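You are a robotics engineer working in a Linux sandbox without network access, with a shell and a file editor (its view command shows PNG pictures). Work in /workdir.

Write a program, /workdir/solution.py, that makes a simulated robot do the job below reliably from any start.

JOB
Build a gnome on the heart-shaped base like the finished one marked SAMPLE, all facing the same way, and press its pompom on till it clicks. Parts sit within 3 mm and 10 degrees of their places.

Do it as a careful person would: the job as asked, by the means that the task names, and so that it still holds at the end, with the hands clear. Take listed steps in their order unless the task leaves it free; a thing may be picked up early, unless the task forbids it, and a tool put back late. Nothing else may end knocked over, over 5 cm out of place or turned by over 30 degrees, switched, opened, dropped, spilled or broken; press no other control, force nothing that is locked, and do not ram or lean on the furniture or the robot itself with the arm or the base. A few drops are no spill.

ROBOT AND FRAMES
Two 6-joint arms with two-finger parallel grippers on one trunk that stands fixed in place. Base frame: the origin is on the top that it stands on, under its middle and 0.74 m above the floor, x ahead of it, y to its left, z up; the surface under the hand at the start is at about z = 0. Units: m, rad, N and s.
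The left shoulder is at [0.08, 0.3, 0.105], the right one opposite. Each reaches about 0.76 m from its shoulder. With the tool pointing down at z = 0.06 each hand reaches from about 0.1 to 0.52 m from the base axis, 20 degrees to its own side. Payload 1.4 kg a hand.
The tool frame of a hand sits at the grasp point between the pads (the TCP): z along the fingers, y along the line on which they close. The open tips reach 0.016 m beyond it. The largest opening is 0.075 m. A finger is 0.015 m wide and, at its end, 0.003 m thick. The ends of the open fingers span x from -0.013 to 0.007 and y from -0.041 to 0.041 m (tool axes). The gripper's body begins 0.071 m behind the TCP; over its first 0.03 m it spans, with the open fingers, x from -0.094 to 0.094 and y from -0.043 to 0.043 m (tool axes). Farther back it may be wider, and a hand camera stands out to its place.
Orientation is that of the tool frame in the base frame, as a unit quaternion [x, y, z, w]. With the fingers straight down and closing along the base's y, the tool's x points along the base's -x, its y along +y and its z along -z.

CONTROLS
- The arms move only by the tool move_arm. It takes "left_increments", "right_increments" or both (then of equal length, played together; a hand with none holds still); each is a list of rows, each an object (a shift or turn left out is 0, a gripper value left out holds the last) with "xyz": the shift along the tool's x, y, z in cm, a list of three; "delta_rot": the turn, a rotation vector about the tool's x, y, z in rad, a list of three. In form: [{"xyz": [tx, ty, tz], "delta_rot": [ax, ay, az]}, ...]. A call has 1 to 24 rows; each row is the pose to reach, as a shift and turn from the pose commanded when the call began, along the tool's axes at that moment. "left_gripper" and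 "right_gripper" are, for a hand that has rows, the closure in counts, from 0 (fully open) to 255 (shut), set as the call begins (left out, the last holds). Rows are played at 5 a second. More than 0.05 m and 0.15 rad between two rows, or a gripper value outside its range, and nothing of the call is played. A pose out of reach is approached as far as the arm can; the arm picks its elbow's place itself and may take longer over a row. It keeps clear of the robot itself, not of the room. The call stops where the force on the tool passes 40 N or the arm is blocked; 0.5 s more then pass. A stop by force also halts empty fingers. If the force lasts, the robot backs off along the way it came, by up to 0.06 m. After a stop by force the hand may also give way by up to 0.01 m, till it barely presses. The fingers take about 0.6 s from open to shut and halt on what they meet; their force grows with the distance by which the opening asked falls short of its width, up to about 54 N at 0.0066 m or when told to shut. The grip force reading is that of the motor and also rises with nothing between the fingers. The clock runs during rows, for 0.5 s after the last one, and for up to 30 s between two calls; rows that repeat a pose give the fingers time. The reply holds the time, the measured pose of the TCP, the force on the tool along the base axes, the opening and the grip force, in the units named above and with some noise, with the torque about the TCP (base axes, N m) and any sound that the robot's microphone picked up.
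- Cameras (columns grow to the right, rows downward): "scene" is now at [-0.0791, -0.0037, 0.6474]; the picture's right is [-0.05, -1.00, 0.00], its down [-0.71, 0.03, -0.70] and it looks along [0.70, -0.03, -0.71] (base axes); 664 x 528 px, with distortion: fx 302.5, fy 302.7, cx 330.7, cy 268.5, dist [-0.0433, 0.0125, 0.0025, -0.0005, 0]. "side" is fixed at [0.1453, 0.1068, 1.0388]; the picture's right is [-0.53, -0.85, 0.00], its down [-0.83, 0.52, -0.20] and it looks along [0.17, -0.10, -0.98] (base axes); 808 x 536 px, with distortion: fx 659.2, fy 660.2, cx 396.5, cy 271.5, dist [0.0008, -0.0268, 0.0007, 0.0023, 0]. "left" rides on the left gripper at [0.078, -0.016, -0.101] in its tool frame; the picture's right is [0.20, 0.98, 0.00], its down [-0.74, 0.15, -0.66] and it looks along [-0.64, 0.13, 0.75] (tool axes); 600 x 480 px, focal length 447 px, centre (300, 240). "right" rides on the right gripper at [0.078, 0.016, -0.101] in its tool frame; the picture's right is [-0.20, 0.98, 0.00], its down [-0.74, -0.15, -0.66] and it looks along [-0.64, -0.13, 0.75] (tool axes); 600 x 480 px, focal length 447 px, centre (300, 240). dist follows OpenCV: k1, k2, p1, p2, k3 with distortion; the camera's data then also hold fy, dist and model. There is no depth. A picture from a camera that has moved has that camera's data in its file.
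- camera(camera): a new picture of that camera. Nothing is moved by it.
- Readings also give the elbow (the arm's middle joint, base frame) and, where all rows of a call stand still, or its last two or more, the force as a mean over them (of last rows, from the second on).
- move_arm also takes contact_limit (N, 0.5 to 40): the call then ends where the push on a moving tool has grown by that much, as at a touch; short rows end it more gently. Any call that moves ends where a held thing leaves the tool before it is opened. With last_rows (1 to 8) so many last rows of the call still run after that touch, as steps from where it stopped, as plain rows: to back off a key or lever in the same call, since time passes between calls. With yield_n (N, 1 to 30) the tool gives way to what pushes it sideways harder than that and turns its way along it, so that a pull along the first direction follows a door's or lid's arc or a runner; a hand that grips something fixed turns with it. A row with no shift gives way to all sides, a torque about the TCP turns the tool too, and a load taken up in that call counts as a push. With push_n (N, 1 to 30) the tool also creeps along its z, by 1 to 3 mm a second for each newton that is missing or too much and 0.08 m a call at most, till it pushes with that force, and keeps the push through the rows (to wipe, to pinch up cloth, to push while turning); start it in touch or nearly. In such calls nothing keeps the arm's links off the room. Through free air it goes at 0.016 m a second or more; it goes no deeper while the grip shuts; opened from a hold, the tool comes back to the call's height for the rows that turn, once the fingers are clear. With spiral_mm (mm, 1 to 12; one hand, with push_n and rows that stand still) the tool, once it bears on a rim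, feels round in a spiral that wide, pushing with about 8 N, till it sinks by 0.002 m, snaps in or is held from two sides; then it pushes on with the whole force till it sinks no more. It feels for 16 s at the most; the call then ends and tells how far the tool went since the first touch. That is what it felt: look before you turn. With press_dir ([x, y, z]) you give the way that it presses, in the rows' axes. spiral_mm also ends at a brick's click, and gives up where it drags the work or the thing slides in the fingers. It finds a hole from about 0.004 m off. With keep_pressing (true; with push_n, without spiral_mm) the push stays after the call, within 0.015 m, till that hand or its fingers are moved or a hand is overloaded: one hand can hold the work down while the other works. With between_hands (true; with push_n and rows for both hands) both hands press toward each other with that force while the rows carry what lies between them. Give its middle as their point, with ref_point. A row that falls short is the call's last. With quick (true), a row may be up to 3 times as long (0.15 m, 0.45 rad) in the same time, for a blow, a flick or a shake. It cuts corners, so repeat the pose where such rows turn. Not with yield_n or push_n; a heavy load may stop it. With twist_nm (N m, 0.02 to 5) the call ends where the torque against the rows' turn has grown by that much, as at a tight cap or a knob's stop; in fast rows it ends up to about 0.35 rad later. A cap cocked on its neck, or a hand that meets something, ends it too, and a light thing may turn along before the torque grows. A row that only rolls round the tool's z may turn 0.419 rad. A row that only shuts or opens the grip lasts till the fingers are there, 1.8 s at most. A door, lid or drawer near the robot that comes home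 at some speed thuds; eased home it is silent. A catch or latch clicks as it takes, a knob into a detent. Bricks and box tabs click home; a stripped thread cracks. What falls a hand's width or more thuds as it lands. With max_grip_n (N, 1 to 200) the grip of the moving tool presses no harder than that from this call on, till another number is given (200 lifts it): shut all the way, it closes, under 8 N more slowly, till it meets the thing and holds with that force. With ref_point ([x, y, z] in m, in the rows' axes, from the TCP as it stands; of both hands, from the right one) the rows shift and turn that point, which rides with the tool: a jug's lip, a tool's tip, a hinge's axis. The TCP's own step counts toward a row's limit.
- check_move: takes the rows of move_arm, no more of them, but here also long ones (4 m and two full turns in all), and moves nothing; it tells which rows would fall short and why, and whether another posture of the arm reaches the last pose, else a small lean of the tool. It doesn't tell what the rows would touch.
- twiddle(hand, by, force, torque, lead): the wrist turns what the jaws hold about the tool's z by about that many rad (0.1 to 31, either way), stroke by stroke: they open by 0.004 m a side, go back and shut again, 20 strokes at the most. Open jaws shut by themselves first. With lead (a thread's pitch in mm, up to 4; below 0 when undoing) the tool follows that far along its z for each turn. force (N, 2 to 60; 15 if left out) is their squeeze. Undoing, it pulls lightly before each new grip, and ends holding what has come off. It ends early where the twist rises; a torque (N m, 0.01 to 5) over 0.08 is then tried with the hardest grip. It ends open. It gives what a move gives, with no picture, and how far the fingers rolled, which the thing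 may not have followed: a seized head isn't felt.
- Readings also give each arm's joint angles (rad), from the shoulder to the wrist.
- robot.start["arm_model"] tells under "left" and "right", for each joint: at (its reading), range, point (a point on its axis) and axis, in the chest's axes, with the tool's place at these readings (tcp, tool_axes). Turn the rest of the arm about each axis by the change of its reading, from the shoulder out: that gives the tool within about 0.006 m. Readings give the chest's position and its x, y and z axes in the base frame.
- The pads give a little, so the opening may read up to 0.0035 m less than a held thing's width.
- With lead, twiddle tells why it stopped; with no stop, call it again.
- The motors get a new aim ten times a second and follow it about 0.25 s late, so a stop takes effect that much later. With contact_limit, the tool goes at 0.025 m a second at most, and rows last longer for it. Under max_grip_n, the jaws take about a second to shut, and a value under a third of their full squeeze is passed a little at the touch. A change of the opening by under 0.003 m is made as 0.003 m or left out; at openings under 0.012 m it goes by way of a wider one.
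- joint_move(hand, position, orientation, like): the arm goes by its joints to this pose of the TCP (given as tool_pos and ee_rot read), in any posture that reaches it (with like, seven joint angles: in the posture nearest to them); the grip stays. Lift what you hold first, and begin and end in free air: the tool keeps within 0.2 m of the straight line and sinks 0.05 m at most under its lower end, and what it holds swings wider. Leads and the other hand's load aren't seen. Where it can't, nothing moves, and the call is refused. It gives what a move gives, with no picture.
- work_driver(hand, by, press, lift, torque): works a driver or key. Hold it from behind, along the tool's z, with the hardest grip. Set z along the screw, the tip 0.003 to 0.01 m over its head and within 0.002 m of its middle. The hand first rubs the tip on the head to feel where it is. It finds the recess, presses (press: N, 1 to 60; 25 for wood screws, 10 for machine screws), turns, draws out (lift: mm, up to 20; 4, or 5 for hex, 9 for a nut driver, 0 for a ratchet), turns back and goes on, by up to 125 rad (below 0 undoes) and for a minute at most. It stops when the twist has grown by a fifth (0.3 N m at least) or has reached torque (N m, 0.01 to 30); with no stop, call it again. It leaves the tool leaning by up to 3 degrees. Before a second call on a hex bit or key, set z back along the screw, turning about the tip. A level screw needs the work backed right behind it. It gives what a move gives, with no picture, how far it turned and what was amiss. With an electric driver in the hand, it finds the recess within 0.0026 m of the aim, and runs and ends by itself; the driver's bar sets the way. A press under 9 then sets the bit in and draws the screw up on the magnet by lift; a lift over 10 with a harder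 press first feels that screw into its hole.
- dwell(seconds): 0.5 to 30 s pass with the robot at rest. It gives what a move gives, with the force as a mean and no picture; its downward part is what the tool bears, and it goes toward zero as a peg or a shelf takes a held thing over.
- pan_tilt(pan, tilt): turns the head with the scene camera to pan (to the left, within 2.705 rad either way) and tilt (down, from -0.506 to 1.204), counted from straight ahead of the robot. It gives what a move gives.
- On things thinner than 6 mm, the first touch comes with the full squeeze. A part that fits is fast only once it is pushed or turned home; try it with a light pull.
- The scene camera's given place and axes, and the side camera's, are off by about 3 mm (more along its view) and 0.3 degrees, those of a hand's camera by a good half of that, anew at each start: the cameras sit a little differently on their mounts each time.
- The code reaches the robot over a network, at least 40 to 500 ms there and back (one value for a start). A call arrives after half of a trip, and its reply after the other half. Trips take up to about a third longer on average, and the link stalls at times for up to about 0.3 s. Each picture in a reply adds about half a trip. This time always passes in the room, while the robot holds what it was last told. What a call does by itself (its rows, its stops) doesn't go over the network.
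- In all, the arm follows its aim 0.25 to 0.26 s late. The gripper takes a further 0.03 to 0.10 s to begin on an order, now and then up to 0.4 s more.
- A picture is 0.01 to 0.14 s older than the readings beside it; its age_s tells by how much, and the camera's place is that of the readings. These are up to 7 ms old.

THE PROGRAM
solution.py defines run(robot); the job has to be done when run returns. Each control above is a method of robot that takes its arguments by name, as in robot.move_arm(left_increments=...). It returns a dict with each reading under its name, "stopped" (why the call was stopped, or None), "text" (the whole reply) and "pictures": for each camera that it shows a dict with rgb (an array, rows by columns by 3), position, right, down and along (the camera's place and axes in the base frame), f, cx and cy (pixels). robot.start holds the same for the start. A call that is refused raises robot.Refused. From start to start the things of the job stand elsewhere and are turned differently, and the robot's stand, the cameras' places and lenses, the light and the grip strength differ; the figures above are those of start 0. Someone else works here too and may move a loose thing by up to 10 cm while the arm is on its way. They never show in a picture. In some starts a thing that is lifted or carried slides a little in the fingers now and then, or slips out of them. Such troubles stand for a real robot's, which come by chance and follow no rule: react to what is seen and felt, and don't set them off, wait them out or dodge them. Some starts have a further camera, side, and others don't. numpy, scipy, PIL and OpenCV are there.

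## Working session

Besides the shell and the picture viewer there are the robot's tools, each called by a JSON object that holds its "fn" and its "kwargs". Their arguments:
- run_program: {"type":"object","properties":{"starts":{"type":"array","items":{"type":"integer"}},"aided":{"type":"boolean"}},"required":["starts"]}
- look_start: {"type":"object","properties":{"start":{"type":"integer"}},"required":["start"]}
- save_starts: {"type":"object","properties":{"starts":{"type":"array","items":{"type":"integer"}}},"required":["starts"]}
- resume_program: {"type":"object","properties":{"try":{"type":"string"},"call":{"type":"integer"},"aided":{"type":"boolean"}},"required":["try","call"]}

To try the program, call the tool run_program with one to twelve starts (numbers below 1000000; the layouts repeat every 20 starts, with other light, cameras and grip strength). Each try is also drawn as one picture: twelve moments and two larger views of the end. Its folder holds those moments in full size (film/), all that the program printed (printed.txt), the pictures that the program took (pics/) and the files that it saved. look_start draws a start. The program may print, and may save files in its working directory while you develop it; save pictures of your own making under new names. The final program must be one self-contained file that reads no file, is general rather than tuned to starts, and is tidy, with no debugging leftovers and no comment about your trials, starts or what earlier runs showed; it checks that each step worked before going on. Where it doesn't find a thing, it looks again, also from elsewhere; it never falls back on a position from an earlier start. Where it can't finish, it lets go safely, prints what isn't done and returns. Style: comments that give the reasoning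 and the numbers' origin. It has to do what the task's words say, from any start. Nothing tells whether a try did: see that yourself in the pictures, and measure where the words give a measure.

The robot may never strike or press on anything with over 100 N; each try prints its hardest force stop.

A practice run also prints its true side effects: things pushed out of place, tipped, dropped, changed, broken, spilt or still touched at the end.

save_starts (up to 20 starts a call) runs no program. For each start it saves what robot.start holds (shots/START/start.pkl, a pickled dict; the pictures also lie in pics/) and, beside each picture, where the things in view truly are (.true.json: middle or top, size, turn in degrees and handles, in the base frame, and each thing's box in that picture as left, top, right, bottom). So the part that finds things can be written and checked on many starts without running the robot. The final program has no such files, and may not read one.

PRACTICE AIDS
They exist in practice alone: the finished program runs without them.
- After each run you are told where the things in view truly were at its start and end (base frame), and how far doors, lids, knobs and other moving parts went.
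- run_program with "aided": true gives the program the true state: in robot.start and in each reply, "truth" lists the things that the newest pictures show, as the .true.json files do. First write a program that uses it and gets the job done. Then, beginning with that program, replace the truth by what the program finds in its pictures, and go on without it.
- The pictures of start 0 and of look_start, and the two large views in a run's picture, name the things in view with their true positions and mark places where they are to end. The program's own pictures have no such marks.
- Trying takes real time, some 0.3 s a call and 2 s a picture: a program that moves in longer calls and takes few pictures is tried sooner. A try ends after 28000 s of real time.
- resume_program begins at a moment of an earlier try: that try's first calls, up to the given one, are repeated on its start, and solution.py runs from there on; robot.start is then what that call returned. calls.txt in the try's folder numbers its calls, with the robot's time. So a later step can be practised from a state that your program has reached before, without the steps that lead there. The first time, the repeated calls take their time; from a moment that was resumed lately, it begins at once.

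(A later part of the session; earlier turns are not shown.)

```bash
cd /workdir; cat src/85_builder*
```

```text
# ---------------------------------------------------------------- the job

# How far a thing may be off without notice: sliding in the fingers, standing free, or seated.
SLIDE = sigmas(3, 5)
NUDGE = sigmas((4, 4, 0.1), (0.05, 0.05, 4))
RATTLE = sigmas((0.4, 0.4, 4), (1, 1, 2))
GRIP_FORCE = 40
# Pan and tilt of the head. The first view holds the whole table; the others are for looking again.
HEAD_VIEWS = ((-0.08, 0.9), (-0.5, 0.95), (0.35, 0.95), (0, 1.15), (-0.1, 0.7))


class Builder:
    def __init__(self, robot):
        self.robot, self.belief = robot, Belief(robot.start)
        self.arms = Arms(robot, self.belief)
        self.lens = {hand: Picture(robot.start["pictures"][hand]) for hand in SIDE}
        self.head_view, self.seated, self.acquainted, self.plan = None, [], False, None
        self.lost = {"nose"}

    # ------------------------------------------------------------ looking

    def picture(self, camera):
        return Picture(self.robot.camera(camera=camera)["pictures"][camera])

    def leeway(self, name):
        return SLIDE if self.belief.parent[name] in SIDE else RATTLE if name in self.seated else NUDGE

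    def look(self, hand, *wanted):
        """Learn from a hand's camera. Gives the things that it shows where they are now believed."""
        belief, camera = self.belief, hand + " camera"
        picture = self.picture(hand)
        if not belief.family(hand)[1:]:
            belief.see(picture, camera, hand + " fingers")
        return belief.see_all(picture, camera, {name: self.leeway(name) for name in belief.things()}, wanted)

    def expect(self, hand, *names):
        missing = set(names) - self.look(hand, *names)
        self.lost |= missing
        if missing:
            raise Trouble(f"the {hand} camera doesn't show the {' and the '.join(names)}")

    def watch(self, hand, names, focus, beside=None, others=(), near=None):
        """Bring a hand's camera to a view of some things, if possible one close to the posture `near`."""
        belief = self.belief
        near, room = belief.q[hand] if near is None else near, Room(belief, hand)
        views = viewpoints(belief, self.lens[hand], hand, names, focus, beside, others)
        for _, q in sorted(views, key=lambda view: 3 * room.sweep(view[1], near) - view[0])[:6]:
            if self.arms.travel(hand, q, FULL_OPENING):
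                return
        raise Trouble(f"the {hand} camera can't be brought to the {names[0]}")

    def locate(self, picture, name):
        """Find a thing in the head's picture: where it was, or else anywhere."""
        belief = self.belief
        if name in STOCK and name not in belief.local and STOCK[name][0] in belief.local:
            belief.place(name, STOCK[name][0], offset(STOCK[name][1]), sigmas((1, 1, 0.2), (0.1, 0.1, 1)))
        search = Search(belief, picture, "scene camera", name)
        if name in belief.local:
            if name not in SEAT and belief.see(picture, "scene camera", name, NUDGE):
                return True
            if name in SEAT and name not in self.lost:
                return True
        T = search.best()
        if T is None or name == "nose" and search.places()[0][0] < 0.55:
            return name == "nose"
        if name == "nose" and norm(twist_to(T, belief.pose("beard board") @ offset(STOCK[name][1]))[:2]) < 0.015:
            self.lost.discard(name)
            return True
        if name in ROUND:
            T = standing(*T[:3, 3], yaw_of(belief.pose(STOCK[name][0])))
        self.lost.discard(name)
        belief.sight(name, "scene camera", T, sigmas((3, 3, 0.2), (0.05, 0.05, 4)))
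        belief.see(picture, "scene camera", name)
        return True

    def survey(self):
        """Look the table over from the head, with the arms out of the way."""
        belief = self.belief
        for hand in SIDE:
            self.go(hand, parked(hand))
        missing = [name for name in ("beard board", "hat board", "base", "sample", *SEAT)
                   if name not in self.seated and not (name in belief.local and belief.root(name))]
        for view in HEAD_VIEWS:
            if view != self.head_view:
                self.robot.pan_tilt(pan=view[0], tilt=view[1])
            picture = self.picture("scene")
            if view != self.head_view:
                belief.place("scene camera", None, picture.told, sigmas(4, 0.35))
            self.head_view = view
            missing = [name for name in missing if not self.locate(picture, name)]
            if not missing:
                return
        raise Trouble(f"the {' and the '.join(missing)} can't be found")

    # ------------------------------------------------------------ handling

    def go(self, hand, q, opening=None, then=()):
        """Travel to a posture. The other arm is parked if it is in the way of that or of the postures `then`."""
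        belief, other = self.belief, OTHER[hand]
        crowded = any(Room(belief, other, other_q=later).clearance([belief.q[other]])[0] < 0.015 for later in (q, *then))
        if crowded or not self.arms.travel(hand, q, opening):
            self.arms.travel(other, parked(other))
            if not self.arms.travel(hand, q, opening):
                raise Trouble(f"the {hand} arm has no clear way")

    def take(self, name, plan):
        """Close a hand on a thing, looking again at each step down."""
        belief, arms, hand = self.belief, self.arms, plan.hand

        def tool(height):
            return shifted(belief.pose(name) @ plan.grip, height * UP)

        above = belief.joints_for(hand, tool(LIFT))
        if Room(belief, OTHER[hand], other_q=above).clearance([belief.q[OTHER[hand]]])[0] < 0.06:
            self.go(OTHER[hand], parked(OTHER[hand]))
        self.watch(hand, [name], put(belief.pose(name), MODELS[name][0].middle), near=above)
        self.expect(hand, name)
        self.go(hand, belief.joints_for(hand, tool(LIFT)), plan.opening, [belief.joints_for(hand, tool(0))])
        for height in (HEADROOM, 0.005):
            self.expect(hand, name)
            arms.glide(hand, tool(height))
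        self.expect(hand, name)
        play = 0.6 if name in BALL_HEIGHT else 1.2
        arms.settle(hand, hand, tool(0), np.diag(1 / sigmas(play, 1.5)))
        width = arms.shut(hand, GRIP_FORCE)
        if not -0.004 < width - HANDLING[name].width < 0.002:
            raise Trouble(f"the {hand} hand closed on {width / MM:.0f} mm, not on the {name}")
        belief.hang(name, hand)
        belief.loosen(name, sigmas((0.4, 0.8, 0.4), 1))

    def release(self, name, hand, parent):
        belief = self.belief
        belief.hang(name, parent)
        self.arms.open(hand, opening_for(name))
        self.arms.rise(hand, 0.03)

    def turn_base(self, yaw):
        """Turn the base by its post, sliding it on the table."""
        belief, arms = self.belief, self.arms
        for _ in range(5):
            turn = wrap(yaw - yaw_of(belief.pose("base")))
            if abs(turn) < 3 * DEG:
                return
            plan, shift = self.plan_base(turn)
            self.take("base", plan)
            hand, start, grip = plan.hand, belief.pose("base"), inv(belief.local["base"])
            # Drawn up by 6 mm, the soft arm takes most of the base's weight, so that it slides and doesn't tip.
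            poses = sweep_of(shifted(start, 0.006 * UP), shift, plan.turn, 3 + int(abs(plan.turn) / 0.08))
            arms.follow(hand, [T @ grip for T in [poses[0], *poses]], free=False)
            self.look(hand, "base")
            level_pose = standing(*belief.pose("base")[:2, 3], -MM, yaw_of(start) + plan.turn)
            arms.glide(hand, level_pose @ inv(belief.local["base"]), 0.003, free=False)
            self.release("base", hand, None)
            belief.stand("base", 0, sigmas((1.5, 1.5, 0.2), (0.05, 0.05, 1)))
            self.expect(hand, "base")

    def plan_base(self, turn):
        """A grip and a shift for the whole turn, or else for as much of it as can be made."""
        belief = self.belief
        start = belief.pose("base")
        for share in (1, 0.6, 0.35):
            for shift in np.vstack([[0, 0], circle(0.012, corners=8), circle(0.025, corners=8)]):
                if plate_clearance(belief, sweep_of(start, shift, share * turn, 12)[3:]) > 0.012:
                    plan = plan_turn(belief, shift, share * turn)
                    if plan:
                        return plan, shift
                    break
        raise Trouble("there is no room to turn the base")

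    def arrange(self, name):
        """Turn the base if a part can't be set well as it stands. Before the hat covers the post,
        the base is turned to face as the sample does."""
        belief = self.belief
        T, final = belief.pose("base"), yaw_of(belief.pose("sample"))
        facing = abs(wrap(yaw_of(T) - final)) < 5 * DEG
        # A turn now costs 0.8, and so does one that remains to be made.
        options = [(0.8 * (not facing), yaw_of(T))] * int(facing or name not in ("hat", "pompom"))
        options += [(0.8, final)] * (not facing)
        if name not in ("hat", "pompom"):
            options += [(1.6 + abs(more) / 200, final + more * DEG) for more in (-25, 25, -50, 50, -75, 75)]
        best = np.inf, final
        for cost, yaw in sorted(options):
            if cost < best[0] and len(options) > 1:
                plan = plan_for(belief.supposing({"base": standing(*T[:3, 3], yaw)}), name)
                best = min(best, (cost + (plan.cost if plan else np.inf), yaw))
        if "hat" not in self.seated and (len(options) > 1 or not facing):
            self.turn_base(best[1])

    def pick(self, name):
        plan = plan_for(self.belief, name)
        if plan is None:
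            raise Trouble(f"no grip reaches the {name} and its place")
        self.take(name, plan)
        self.arms.rise(plan.hand, LIFT)
        self.expect(plan.hand, name)
        return plan

    def inspect(self, name, hand):
        """Look with both hands' cameras at a part and the thing that takes it."""
        wanted = {name, SEAT[name][0]}
        missing = wanted - self.look(hand, *wanted) - self.look(OTHER[hand], *wanted)
        if missing:
            raise Trouble(f"neither hand's camera shows the {' and the '.join(missing)}")

    def enter(self, name, hand, place):
        """Bring a part's hole over its post, or its peg over its hole, and feel whether it goes in.

        The stroke is made by the shoulder alone: that is nearly upright, and the only line that the arm keeps exactly.
        """
        belief, arms = self.belief, self.arms
        _, entry, play, _ = HANDLING[name]
        # After a failure it is tried round about, in case the pictures mislead a little.
        for aside in np.vstack([[0, 0], [0, 0], circle(0.6, corners=6)[[0, 3, 1, 4, 2, 5]], circle(1.2, corners=6)]):
            for again in range(5):
                stroke = belief.joint_effects(hand, name)[:, 1]
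                gauge = np.diag(1 / np.r_[0.5 * np.array(play), sigmas(2, 1.3)[2:]]) @ both(place(0)[:3, :3].T)
                gauge[:2, 2] -= gauge[:2, :2] @ stroke[:2] / stroke[2]
                hover = nudged(place(entry) @ pose(p=[*(aside * play), 0]), stroke / stroke[2] * 0.004)
                if again and abs(gauge @ twist_to(hover, belief.pose(name))).max() < 1.3:
                    break
                arms.settle(hand, name, hover, gauge)
                self.inspect(name, hand)
            # Where it lands on the rim instead, the 5.5 mm too many press with some 3 N.
            step = (twist_to(place(entry), belief.pose(name))[2] - 0.0055) / stroke[2] * np.eye(6)[1]
            start = belief.q[hand]
            arms.nudge(hand, step, free=False)
            belief.loosen("base", sigmas((0.2, 0.2, 0), (0, 0, 0.2)))
            belief.loosen(name, sigmas(0.1, 0.2))
            self.inspect(name, hand)
            if twist_to(place(entry), belief.pose(name))[2] > 0.002:
                return
            arms.nudge(hand, (start - belief.q[hand]) * np.eye(6)[1])
        raise Trouble(f"the {name} doesn't go in")

    def insert(self, name, plan):
        """Set a held part in its place, while the other hand's camera watches from the side."""
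        belief, arms = self.belief, self.arms
        hand, watcher, parent = plan.hand, OTHER[plan.hand], SEAT[name][0]
        entry = HANDLING[name].entry

        def place(height):
            return shifted(seat_of(belief, name, plan.turn), height * UP)

        def tool(height):
            return place(height) @ inv(belief.local[name])

        def miss(height):
            return twist_to(belief.pose(name), place(height))

        low = belief.joints_for(hand, tool(0))
        self.go(hand, belief.joints_for(hand, tool(entry + HEADROOM)), then=[low])
        hovering = belief.supposing(postures={hand: belief.joints_for(hand, tool(entry))})
        self.watch(watcher, [name, parent], place(entry)[:3, 3], hovering.pose(hand + " camera")[:3, 3], [low])
        self.inspect(name, hand)
        arms.glide(hand, tool(entry + 0.007), 0.006)
        self.inspect(name, hand)
        self.enter(name, hand, place)
        drop = lowest_release(Room(belief, hand, touching=[name], loaded=False), tool(0), entry) or 0
        while miss(drop)[2] > 0.002:
            before = miss(drop)[2]
            arms.glide(hand, tool(drop + max(0, before - 0.025)), 0.006, free=before > 0.025)
            if before - miss(drop)[2] < min(0.5 * before, 0.008):
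                break
        belief.loosen("base", sigmas((1, 1, 0), (0, 0, 1)))
        self.inspect(name, hand)
        if name == "pompom":
            self.press(hand)
        self.release(name, hand, parent)
        belief.place(name, parent, inv(belief.pose(parent)) @ place(0), sigmas((0.3, 0.3, 0.2), (0.3, 0.3, 2)))
        belief.loosen("base", sigmas((1, 1, 0), (0, 0, 1)))
        self.seated.append(name)
        self.inspect(name, hand)

    def press(self, hand):
        """Press the pompom on, harder step by step, till it clicks. Such a fit takes 5 to 25 N."""
        arms, start = self.arms, self.belief.q[hand]
        for force in range(4, 36, 3):
            arms.bear(hand, "pompom", start, force)
            if arms.reply.get("heard"):
                break
        clicked = arms.reply.get("heard")
        arms.bear(hand, "pompom", start, 0)
        if not clicked:
            raise Trouble("the pompom doesn't click")

    def held(self, hand):
        return next((name for name in self.belief.things() if self.belief.parent[name] == hand), None)

    def withdraw(self, hand):
        """After trouble: keep a part that is still held, let go of all else, and go straight up."""
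        belief, arms, name = self.belief, self.arms, self.held(hand)
        if name is None and norm(belief.q[hand] - parked(hand)) < 0.1:
            return
        if name in SEAT and abs(arms.shut(hand, GRIP_FORCE) - HANDLING[name].width) > 0.005:
            belief.hang(name, None)
            self.lost.add(name)
        elif name == "base":
            belief.hang(name, None)
            belief.stand(name, 0, NUDGE)
        if self.held(hand) is None and belief.opening[hand] < 0.07:
            arms.open(hand, min(FULL_OPENING, belief.opening[hand] + 0.02))
        T = belief.pose(hand)
        heights = [z for z in np.arange(0, 0.24 - T[2, 3], 0.01) if column(belief, hand, T, [z])]
        if heights:
            arms.rise(hand, heights[-1], 0.015)

    def work(self):
        belief = self.belief
        self.survey()
        if not self.acquainted:
            for hand, names in (("left", ["beard board", "body", "shoes"]), ("right", ["hat board", "hat", "pompom"]),
                                ("right", ["sample"])):
                self.watch(hand, names, belief.pose(names[0])[:3, 3] + 0.03 * UP)
                self.expect(hand, names[0])
            self.acquainted = True
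        self.finish()

    def finish(self):
        for name in SEAT:
            if name not in self.seated:
                if not self.belief.root(name):
                    self.arrange(name)
                    self.plan = self.pick(name)
                self.insert(name, self.plan)
        for hand in SIDE:
            self.go(hand, parked(hand))

    def build(self, first=None):
        for attempt in range(4):
            try:
                if attempt == 0 and first:
                    first()
                    return self.finish()
                for hand in SIDE:
                    self.withdraw(hand)
                return self.work()
            except Trouble as trouble:
                pass
```

```bash
cd /workdir; cat src/10_geometry.py src/75_arms.py src/80_plans.py src/70_room.py
```

```text
from collections import namedtuple
from copy import copy, deepcopy
from functools import cached_property, lru_cache
from itertools import product

import cv2
import numpy as np
from scipy.sparse.csgraph import dijkstra
from scipy.spatial import ConvexHull
from scipy.spatial.distance import cdist
from scipy.spatial.transform import Rotation

MM = 0.001
DEG = np.pi / 180
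UP = np.array([0.0, 0.0, 1.0])


# ---------------------------------------------------------------- poses
# A pose is a 4 x 4 matrix. A twist is a shift of its origin and a turn about
# that origin, six numbers along the axes of the frame that the pose is given in.

def rot(v):
    return cv2.Rodrigues(np.array(v, float))[0]


def turn_of(R):
    return Rotation.from_matrix(R).as_rotvec()


def rot_x(a):
    c, s = np.cos(a), np.sin(a)
    return np.array([[1, 0, 0], [0, c, -s], [0, s, c]])


def rot_y(a):
    c, s = np.cos(a), np.sin(a)
    return np.array([[c, 0, s], [0, 1, 0], [-s, 0, c]])


def rot_z(a):
    c, s = np.cos(a), np.sin(a)
    return np.array([[c, -s, 0], [s, c, 0], [0, 0, 1]])


def pose(R=np.eye(3), p=(0, 0, 0)):
    T = np.eye(4)
    T[:3, :3], T[:3, 3] = R, p
    return T


def standing(x, y, z, yaw=0.0):
    return pose(rot_z(yaw), (x, y, z))


def inv(T):
    return pose(T[:3, :3].T, -T[:3, :3].T @ T[:3, 3])


def put(T, points):
    return np.asarray(points) @ T[:3, :3].T + T[:3, 3]


def shifted(T, shift):
    return pose(T[:3, :3], T[:3, 3] + shift)


def nudged(T, twist):
    return pose(rot(twist[3:]) @ T[:3, :3], T[:3, 3] + twist[:3])


def twist_to(T, start):
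    return np.r_[T[:3, 3] - start[:3, 3], turn_of(T[:3, :3] @ start[:3, :3].T)]


def carry(arm):
    """Matrix that takes a twist to a point lying `arm` from its origin."""
    M = np.eye(6)
    M[:3, 3:] = np.cross(np.eye(3), arm).T
    return M


def both(R):
    return np.kron(np.eye(2), R)


def yaw_of(T):
    return np.arctan2(T[1, 0] - T[0, 1], T[0, 0] + T[1, 1])


def tilt_of(T):
    return np.arccos(np.clip(T[2, 2], -1, 1))


def wrap(a, period=2 * np.pi):
    return (a + period / 2) % period - period / 2


def norm(v, axis=None):
    return np.linalg.norm(v, axis=axis)


def unit(v):
    return v / (norm(v) + 1e-12)


# ---------------------------------------------------------------- moving

# Newton metres for each radian that a joint is off its command, as the wrist's force reading shows.
STIFFNESS = np.array([80, 80, 80, 40, 10, 10])


class Trouble(Exception):
    """A step did not work. The things are looked over again before the next try."""


class Lag:
    """How far each joint stays behind its command: by its sag, and by its friction in the way it last went.

    Both differ from arm to arm, so a small Kalman filter per joint learns them from what the moves miss by.
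    """

    def __init__(self):
        self.values = np.c_[np.zeros(6), np.array([5, 11, 11, 7, 6, 5]) * 1e-3]
        self.P = np.array([np.diag([0.004, 0.4 * friction]) ** 2 for friction in self.values[:, 1]])
        self.way = np.zeros(6)

    def rates(self):
        return np.c_[np.ones(6), self.way]

    def lead(self):
        return (self.rates() * self.values).sum(1)

    def turn(self, step):
        """A joint that turns back has to cross its friction; the command does that at three times the pace."""
        self.way = (self.way + 3 * step / self.values[:, 1]).clip(-1, 1)

    def learn(self, miss, went):
        # The sag changes with the posture, and the motors' aims scatter by some 2.5 mrad.
        self.P[:, 0, 0] += (np.array([0.4, 1, 1, 1, 0.6, 0.4]) * min(0.006, 0.0012 + 0.02 * norm(went))) ** 2
        PH = np.einsum("jab,jb->ja", self.P, self.rates()) * (abs(self.way) > 0.9)[:, None]
        gain = PH / ((PH * self.rates()).sum(1) + 0.0025 ** 2)[:, None]
        # A joint that has not stirred was short by more than it shows.
        miss = miss + 0.002 * self.way * (abs(went) < 0.001)
        self.values = self.values + gain * miss.clip(-0.015, 0.015)[:, None]
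        self.values[:, 1] = self.values[:, 1].clip(0.002, 0.025)
        self.P = self.P - gain[:, :, None] * PH[:, None, :]


class Arms:
    """Moves the arms through joint postures, and tells the belief what they read.

    `goal` is the posture meant. `command` runs ahead of it by the lag; rows count from there.
    """

    def __init__(self, robot, belief):
        self.robot, self.belief, self.reply = robot, belief, robot.start
        self.goal, self.command = dict(belief.q), dict(belief.q)
        self.lag = {hand: Lag() for hand in SIDE}

    def call(self, hand, commands, options):
        back = inv(forward(hand, self.command[hand]))
        rows = [{"xyz": (100 * row[:3, 3]).tolist(), "delta_rot": turn_of(row[:3, :3]).tolist()}
                for row in (back @ forward(hand, q) for q in commands)]
        self.reply = self.robot.move_arm(**{hand + "_increments": rows}, **options)
        self.command[hand], self.belief.opening[hand] = commands[-1], self.reply[hand + "_gripper_width"]
        # An arm at rest creeps toward its command, by millimetres in a minute.
        self.belief.moved(OTHER[hand], [read_joints(self.reply, OTHER[hand])])
        return read_joints(self.reply, hand)

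    def play(self, hand, postures, way=None, free=True, **options):
        """Go through postures and come to rest. What a `free` tool then misses by is due to the lag.

        `way` says which way each joint is to push; at 0 its friction holds it.
        """
        lag, start, commands = self.lag[hand], self.belief.q[hand], [self.command[hand]]
        for q in [*postures, postures[-1]]:
            lag.turn(q - self.goal[hand])
            self.goal[hand], lag.way = q, lag.way if way is None else way
            # A row may be 0.05 m and 0.15 rad long.
            step = twist_to(forward(hand, q + lag.lead()), forward(hand, commands[-1]))
            count = 1 + int(max(norm(step[:3]) / 0.045, norm(step[3:]) / 0.135))
            commands += list(np.linspace(commands[-1], q + lag.lead(), count + 1)[1:])
        for first in range(1, len(commands), 24):
            q = self.call(hand, commands[first:first + 24], options)
            if self.reply["stopped"]:
                # After a stop the robot counts from where the arm is.
                self.belief.moved(hand, [q])
                self.goal[hand], self.command[hand], lag.way = q, q, np.zeros(6)
                raise Trouble(f"the {hand} arm was stopped: {self.reply['stopped']}")
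        self.belief.moved(hand, np.array(postures) + q - postures[-1])
        if free:
            lag.learn(self.goal[hand] - q, q - start)
            self.goal[hand] = q

    def eased(self, hand, start, end, pace=0.04):
        """Rows along a straight line in joint space, starting and ending slowly."""
        poses = [forward(hand, q) for q in np.linspace(start, end, 9)]
        steps = 8 * np.array([twist_to(b, a) for a, b in zip(poses, poses[1:])])
        count = 1 + int(np.pi / 2 * max(norm(steps[:, :3], 1).max() / pace, norm(steps[:, 3:], 1).max() / (2.6 * pace)))
        return [start + (end - start) * (1 - np.cos(np.pi * (k + 1) / count)) / 2 for k in range(count)]

    def travel(self, hand, goal, opening=None):
        """Go to a posture by a way that is clear of everything; False if there is none."""
        way = Room(self.belief, hand, opening).route(goal)
        if way is None:
            return False
        rows = []
        for q in way:
            rows += self.eased(hand, rows[-1] if rows else self.belief.q[hand], q)
        self.play(hand, rows, **({} if opening is None else {hand + "_gripper": self.counts(opening)}))
        return True

    def follow(self, hand, poses, free=True):
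        """Take the tool through true poses."""
        postures = [self.belief.joints_for(hand, T) for T in poses]
        self.play(hand, [q.clip(JOINT_MIN + 0.015, JOINT_MAX - 0.015) for q in postures], free=free)

    def glide(self, hand, T, pace=0.01, free=True):
        """Take the tool in a straight line from its goal to a pose."""
        start = self.belief.tool_at(hand, self.goal[hand])
        twist = twist_to(T, start)
        count = 1 + int(max(norm(twist[:3]), 0.1 * norm(twist[3:])) / pace)
        self.follow(hand, [nudged(start, twist * (k + 1) / count) for k in range(count)], free)

    def rise(self, hand, height, pace=0.01, free=True):
        self.glide(hand, shifted(self.belief.tool_at(hand, self.goal[hand]), height * UP), pace, free)

    def nudge(self, hand, step, free=True):
        """Turn some joints a little. The others are left to their friction, which holds them dead still."""
        count = 1 + int(abs(step).max() / 0.008)
        self.play(hand, [self.belief.q[hand] + step * (k + 1) / count for k in range(count)], np.sign(step), free)

    def settle(self, hand, frame, target, gauge, tries=10):
        """Bring the tool, or the part that it holds, so near a pose that `gauge` times its miss is within 1.

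        Each joint that turns lands a few mrad off, so only those turn that are needed and scatter least.
        """
        belief, friction = self.belief, self.lag[hand].values[:, 1]
        # The more friction a joint has, the farther it jumps when it breaks loose.
        scatter = friction / friction.mean()
        for attempt in range(tries + 1):
            miss = gauge @ twist_to(target, belief.pose(frame))
            if abs(miss).max() < 1 or attempt == tries:
                return abs(miss).max() < 1
            rates, options = gauge @ belief.joint_effects(hand, frame), []
            for chosen in product((0, 1), repeat=6):
                step = np.linalg.lstsq(rates * chosen, miss, rcond=1e-9)[0] * chosen
                if abs(miss - rates @ step).max() < 0.75 and abs(step).max() < 0.2:
                    options.append((norm(rates * chosen * scatter) + 30 * norm(step), chosen, step))
            if not options:
                return False
            self.nudge(hand, min(options)[2])

    def bear(self, hand, frame, start, force):
        """Push down from the posture `start`, through the origin of a held part, with a force in newtons.

        A soft joint gives way by its torque over its stiffness. Commanding just that keeps the push upright.
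        """
        torques = -force * self.belief.joint_effects(hand, frame)[2]
        rows = np.linspace(self.goal[hand], start + torques / STIFFNESS, 4)[1:]
        self.play(hand, rows, np.clip(torques / 0.3, -1, 1), free=False)

    @staticmethod
    def counts(opening):
        return int(np.clip(round(255 * (1 - opening / FULL_OPENING)), 0, 255))

    def open(self, hand, opening):
        self.play(hand, [self.belief.q[hand]] * 3, np.zeros(6), False, **{hand + "_gripper": self.counts(opening)})

    def shut(self, hand, force):
        """Shut the jaws, which takes them up to 2 s, and give the width between them."""
        self.play(hand, [self.belief.q[hand]] * 8, np.zeros(6), False, max_grip_n=force, **{hand + "_gripper": 255})
        return self.belief.opening[hand]


# ---------------------------------------------------------------- grips
# A grip is a pose of the tool in the part's frame. The jaws close level on the part's axis, the
# fingers lean by a pitch and come from an azimuth (0 is from the part's front), in degrees.

def grips(heights, azimuths, pitches, pad=(0, 0, 9), axis=(0, 0)):
    """All such grips, each with its cost: the first azimuth and pitch are the best."""
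    found = []
    for (height, azimuth), pitch in product(np.broadcast(heights, azimuths), pitches):
        R = attitude((90 + azimuth) * DEG, pitch * DEG)
        cost = abs(pitch - pitches[0]) / 30 + (abs(azimuth) / 25 if len(azimuths) < 12 else 0)
        found.append((cost, pose(R, (np.array([*axis, height]) - R @ pad) * MM)))
    return found


ALL_ROUND = range(0, 360, 15)
BALL_PAD = (0.5, 0, 11.5)

# Width between the jaws; height above its seat at which it meets its post, pin or hole; how far
# off it may then be along its own x and y (all in metres); the grips.
Handling = namedtuple("Handling", "width entry play grips")
HANDLING = {
    # Coming in aslant, a finger has to pass over a toe, so those grips are higher.
    "shoes": Handling(42 * MM, (POST_TOP - 20) * MM, (1.3 * MM,) * 2,
                      grips((13, 13, 13, 16.5, 16.5, 19.5, 19.5), (0, 10, -10, 20, -20, 30, -30), (50, 43, 36, 28, 20))),
    "body": Handling(55 * MM, (POST_TOP - 36) * MM, (1.3 * MM,) * 2, grips(20, ALL_ROUND, (42, 50, 35))),
    "beard": Handling(45.1 * MM, (POST_TOP - 91) * MM, (1.3 * MM,) * 2, grips(11.4, (0, 8, -8, 15, -15), (36, 43, 28, 50))),
    "nose": Handling(19 * MM, 7.05 * MM, (0.75 * MM,) * 2, grips(16, ALL_ROUND, (30, 38, 22, 46), BALL_PAD)),
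    "stake": Handling(54.2 * MM, 13 * MM, (0.45 * MM, 0.5 * MM), grips(89, (0,), (12, 20, 5, 28, 36, 44))),
    "hat": Handling(44.5 * MM, (POST_TOP - 103) * MM, (1.3 * MM,) * 2, grips(13, ALL_ROUND, (46, 53, 40))),
    "pompom": Handling(24.9 * MM, 8.9 * MM, (0.75 * MM,) * 2, grips(11.5, ALL_ROUND, (42, 50, 34, 58), BALL_PAD)),
    "base": Handling(9 * MM, 0, 0, grips(118, (0, 90, 180, 270) * 3, (36, 28, 44, 52), axis=POST)[:16]),
}
Plan = namedtuple("Plan", "cost hand grip opening turn")

# A part is carried, and an empty hand comes in, this far above where it would touch.
HEADROOM = 0.02
LIFT = 0.04


def opening_for(name):
    return min(FULL_OPENING, HANDLING[name].width + 0.03)


def seat_of(belief, name, turn=0.0):
    parent, spot = SEAT[name]
    return belief.pose(parent) @ offset(spot) @ standing(0, 0, 0, turn)


def column(belief, hand, T, heights):
    """Postures for a pose of the tool raised by each of the heights, or None if one is out of reach."""
    postures = [belief.joints_for(hand, shifted(T, height * UP), 0.05) for height in heights]
    return None if any(q is None for q in postures) else postures


def strain(postures, clearance):
    """Cost of postures that come near a limit of the joints or near anything else."""
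    postures = np.array(postures)
    spare = np.minimum(postures - JOINT_MIN, JOINT_MAX - postures).min()
    return max(0, 1 - spare / 0.25) + 0.6 * abs(postures[:, 4] - np.pi / 2).max() + max(0, 1 - clearance / 0.008)


def lowest_release(room, T, entry):
    """How far above its seat the hand has to let a part go, for the post not to meet the gripper; or None."""
    for height in np.arange(0, min(0.036, entry / 3), 0.004):
        postures = column(room.belief, room.hand, T, [height])
        if postures and room.clearance(postures)[0] > (0.004 if height else 0.0008):
            return height
    return None


def ways_to_set(room, name, grip):
    """(cost, turn) for each way in which a part held by this grip can be set in its place."""
    entry = HANDLING[name].entry
    for turn in np.array(ALL_ROUND if name in BALL_HEIGHT else [0]) * DEG:
        T = seat_of(room.belief, name, turn) @ grip
        # The hand comes from the gnome's front half, so that it doesn't hide the nose's hole behind the post.
        if name == "nose" and T[:3, 2] @ seat_of(room.belief, name)[:3, 1] < 0.2:
            continue
        postures = column(room.belief, room.hand, T, (entry / 2, entry + HEADROOM))
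        drop = lowest_release(room, T, entry) if postures else None
        if drop is not None:
            yield drop / 0.025 + strain(postures, room.clearance(postures).min()), turn


def plan_for(belief, name):
    """The best hand and grip that take a part from where it is and set it in its place, or None."""
    plans, opening = [], opening_for(name)
    for hand in SIDE:
        alone = belief.supposing(postures={OTHER[hand]: parked(OTHER[hand])})
        taking = Room(alone, hand, opening)
        setting = Room(alone, hand, HANDLING[name].width + 0.002, touching=[name])
        for cost, grip in HANDLING[name].grips:
            postures = column(belief, hand, belief.pose(name) @ grip, (0, HEADROOM, LIFT))
            clearance = taking.clearance(postures).min() if postures else 0
            if clearance > 0.0012:
                plans += [Plan(cost + strain(postures, clearance) + more, hand, grip, opening, turn)
                          for more, turn in ways_to_set(setting, name, grip)]
    return min(plans, key=lambda plan: plan.cost, default=None)


# ---------------------------------------------------------------- turning the base

def sweep_of(start, shift, turn, count):
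    """Poses of the base while it is shifted and turned evenly."""
    return [nudged(start, np.r_[shift, 0, 0, 0, turn] * share) for share in np.linspace(0, 1, count)]


def plate_clearance(belief, poses):
    rim = np.vstack([put(T, level(mirrored(HEART), z) * MM) for T in poses for z in (10, 20)])
    return min(piece.distance(put(inv(belief.pose(name)), rim)).min() for name in belief.things()
               if name not in belief.family("base") and belief.root(name) is None
               for piece in MODELS[name] if isinstance(piece, Solid))


def plan_turn(belief, shift, turn):
    """The best hand and grip on the post for shifting and turning the base, or None."""
    plans, opening = [], opening_for("base")
    poses = sweep_of(belief.pose("base"), shift, turn, 5)
    for hand in SIDE:
        alone = belief.supposing(postures={OTHER[hand]: parked(OTHER[hand])})
        for cost, grip in HANDLING["base"].grips:
            columns = [column(belief, hand, T @ grip, (0, 0.03)) for T in poses]
            if all(columns):
                clearance = min(Room(alone.supposing({"base": poses[k]}), hand, opening).clearance(columns[k]).min()
                                for k in (0, 2, 4))
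                if clearance > 0.003:
                    plans.append(Plan(cost + strain(sum(columns, []), clearance), hand, grip, opening, turn))
    return min(plans, key=lambda plan: plan.cost, default=None)


# ---------------------------------------------------------------- viewpoints

def view_merit(belief, lens, hand, q, names, focus, beside):
    """How much of the named things a posture shows; best seen crosswise to a camera at `beside`."""
    belief = belief.supposing(postures={hand: q})
    eye = belief.pose(hand + " camera")
    merit = sum(np.log(3 + len(outline(lens, eye, MODELS[name], belief.pose(name), belief.screens(name), 4)[0]))
                for name in names)
    ray = unit(focus - eye[:3, 3])
    if beside is not None:
        merit += 2 * np.log(0.1 + norm(np.cross(unit(ray * [1, 1, 0]), unit((focus - beside) * [1, 1, 0]))))
        around = focus + level(circle(0.012, corners=8), 0.003)
        merit -= 4 * hidden(around, eye, belief.screens(names[0])).mean()
    # Looking down by 30 degrees shows both the heights of things and their tops.
    return merit - ((np.arcsin(-ray[2]) - 30 * DEG) / (30 * DEG)) ** 2


def viewpoints(belief, lens, hand, names, focus, beside=None, others=()):
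    """(merit, posture) for a hand's camera to watch things from, best first. `others`: the other arm's postures."""
    rooms = [Room(belief, hand, FULL_OPENING, other_q=q) for q in (belief.q[OTHER[hand]], *others)]
    mount, found = belief.local[hand + " camera"], []
    plane = np.arctan2(*(focus - arm_foot(hand))[1::-1])
    for azimuth, pitch, distance, dip in product(range(-84, 85, 12), (15, 28, 40, 52), (0.21, 0.25, 0.29, 0.34), (0.1, 0.3)):
        R = attitude(plane + azimuth * DEG, pitch * DEG) @ mount[:3, :3]
        # The fingers hide the picture's lower part, so the focus goes above its middle.
        q = belief.joints_for(hand, pose(R, focus - distance * R @ unit([0, -dip, 1])) @ inv(mount), 0.08)
        if q is not None and all(room.clearance([q])[0] > 0.018 for room in rooms):
            found.append((view_merit(belief, lens, hand, q, names, focus, beside), q))
    return sorted(found, key=lambda view: -view[0])


# ---------------------------------------------------------------- free room
# An arm is a cloud of spheres (x, y, z, radius). The fingers are exact; the rest is padded,
# the more the farther it is from them, so that one least clearance serves for all of it.

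@lru_cache(32)
def hand_spheres(hand, opening):
    spheres = []
    for z in (15.6, 12, 8, 4, 0, -5, -11, -18, -26, -36, -48):
        low, high, inner, outer = (np.interp(-z, -FINGER[:, 0], FINGER[:, k]) for k in range(1, 5))
        spheres += [(x, side * (opening / MM / 2 + y), z, 0.4 + max(0, -z) / 25) for side in (1, -1)
                    for y in (inner, outer) for x in np.linspace(low, high, 3 + int(max(0, -z) / 15))]
    spheres += [(x, y, -73, 16) for x in np.linspace(-85, 10, 8) for y in np.linspace(-54, 54, 9)]
    spheres += [(-44, 0, z, 40) for z in (-105, -135, -166)]
    # The camera, a cube of 26 mm, and its stalk.
    spheres += [(80, -16 * SIDE[hand], -106, 23)] + [(x, -16 * SIDE[hand], -108, 13) for x in (5, 25, 45)]
    return np.array(spheres) * MM


def link_spheres(hand, q):
    _, (foot, shoulder, elbow, wrist, centre, _), _ = linkage(hand, q)
    points = np.vstack([np.linspace(centre, wrist, 2), np.linspace(wrist, elbow, 6)[1:],
                        np.linspace(elbow, shoulder, 5)[1:], foot + np.outer((0.03, 0.07, 0.11), UP)])
    # check_move keeps the hand 65 mm from the axis of the arm's foot.
    return np.c_[points, [0.047] * 11 + [0.065] * 3]


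def spheres_at(T, spheres):
    return np.c_[put(T, spheres[:, :3]), spheres[:, 3]]


def gap(spheres, others):
    apart = cdist(spheres[:, :3], others[:, :3]) - others[:, 3]
    return apart.min(1) - spheres[:, 3]


def surface(name):
    """Some points on a thing, as spheres."""
    points = np.vstack([piece.points[::len(piece.points) // 40 + 1] for piece in MODELS[name]
                        if isinstance(piece, Solid)])
    return np.c_[points, np.zeros(len(points))]


# The head's mast; and the table's top, whose walls stand behind and to the left.
MAST = np.array([[-0.05, 0, z, 0.05] for z in np.arange(0, 0.7, 0.06)])
FARTHEST, WIDEST = 0.68, 0.60


class Room:
    """What one arm must keep clear of, as now believed. `touching` are things that it is meant to touch."""

    def __init__(self, belief, hand, opening=None, touching=(), loaded=True, other_q=None):
        self.belief, self.hand, other = belief, hand, OTHER[hand]
        self.own = self.cloud(hand, belief.opening[hand] if opening is None else opening, loaded)
        other_q = belief.q[other] if other_q is None else other_q
        self.other = np.vstack([spheres_at(belief.tool_at(other, other_q), self.cloud(other, belief.opening[other])),
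                                link_spheres(other, other_q)])
        # The robot stops its arms short of each other by itself, so these keep 15 mm more.
        self.other = np.vstack([self.other[::-2] + [0, 0, 0, 0.015], MAST])
        self.things = [(MODELS[name], inv(belief.pose(name))) for name in belief.things()
                       if belief.root(name) is None and name not in touching]

    def cloud(self, hand, opening, loaded=True):
        back = inv(self.belief.pose(hand))
        return np.vstack([hand_spheres(hand, round(opening, 3))]
                         + [spheres_at(back @ self.belief.pose(name), surface(name))
                            for name in self.belief.family(hand)[1:] if loaded])

    def clearance(self, postures):
        """The least distance to anything, for each posture."""
        hands = np.array([spheres_at(self.belief.tool_at(self.hand, q), self.own) for q in postures])
        links = np.array([link_spheres(self.hand, q) for q in postures])
        own_arm = [gap(hand[hand[:, 3] > 0.01], link[-6:]).min() for hand, link in zip(hands, links)]
        spheres = np.concatenate([hands, links[:, :7]], 1).reshape(-1, 4)
        points = spheres[:, :3]
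        free = np.min([points[:, 2], FARTHEST - points[:, 0], WIDEST - points[:, 1]], 0)
        for model, back in self.things:
            local = put(back, points)
            near = np.flatnonzero(norm(local[:, :2], 1) < 0.2)
            for piece in model:
                if isinstance(piece, Solid):
                    free[near] = np.minimum(free[near], piece.distance(local[near]))
        free -= spheres[:, 3]
        free[::3] = np.minimum(free[::3], gap(spheres[::3], self.other))
        return np.minimum(free.reshape(len(postures), -1).min(1), own_arm)

    def sweep(self, start, end):
        """How far the hand goes between two postures, counting its turn at a lever of 10 cm."""
        twist = twist_to(forward(self.hand, end), forward(self.hand, start))
        return norm(twist[:3]) + 0.1 * norm(twist[3:])

    def detours(self, q):
        """Postures above a given one and drawn back from it, leaning out as far as the wrist then has to."""
        T = forward(self.hand, q)
        back = unit((arm_foot(self.hand) - T[:3, 3]) * [1, 1, 0])
        for up, away in ((0.03, 0), (0.07, 0), (0.12, 0), (0.18, 0.02), (0.02, 0.07), (0.08, 0.08), (0.15, 0.12)):
            q = inverse(self.hand, shifted(T, up * UP + away * back))
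            yield q.clip(JOINT_MIN + 0.1, JOINT_MAX - 0.1)

    def route(self, goal, wanted=0.012):
        """The shortest of some ways by straight lines in joint space that keeps clear, or None."""
        ends = [self.belief.q[self.hand], goal]
        at_ends = np.minimum(self.clearance(ends) - 1.5 * MM, wanted)
        if at_ends[1] < -MM:
            return None
        postures = [ends[0], *self.detours(ends[0]), *self.detours(goal), parked(self.hand), goal]
        last = len(postures) - 1

        @lru_cache(None)
        def is_free(i, j):
            line = np.linspace(postures[i], postures[j], 3 + int(self.sweep(postures[i], postures[j]) / 0.012))
            # Close to its ends a way need be only about as clear as they are.
            needed = [min(wanted, *(room + 0.15 * self.sweep(q, end) for room, end in zip(at_ends, ends)))
                      for q in line]
            return np.all(self.clearance(line) > needed)

        lengths = np.array([[self.sweep(a, b) + 0.03 for b in postures] for a in postures])
        while True:
            total, before = dijkstra(lengths, indices=0, return_predecessors=True)
            if np.isinf(total[last]):
                return None
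            way = [last]
            while way[0]:
                way.insert(0, before[way[0]])
            blocked = next(((i, j) for i, j in zip(way, way[1:]) if not is_free(i, j)), None)
            if blocked is None:
                return [postures[i] for i in way[1:]]
            lengths[blocked] = lengths[blocked[::-1]] = np.inf


def parked(hand):
    """High and out to the side, where the arm hides nothing from the head."""
    return inverse(hand, pose(attitude(0.65 * SIDE[hand], 0.45), (0.24, 0.44 * SIDE[hand], 0.21)))
```

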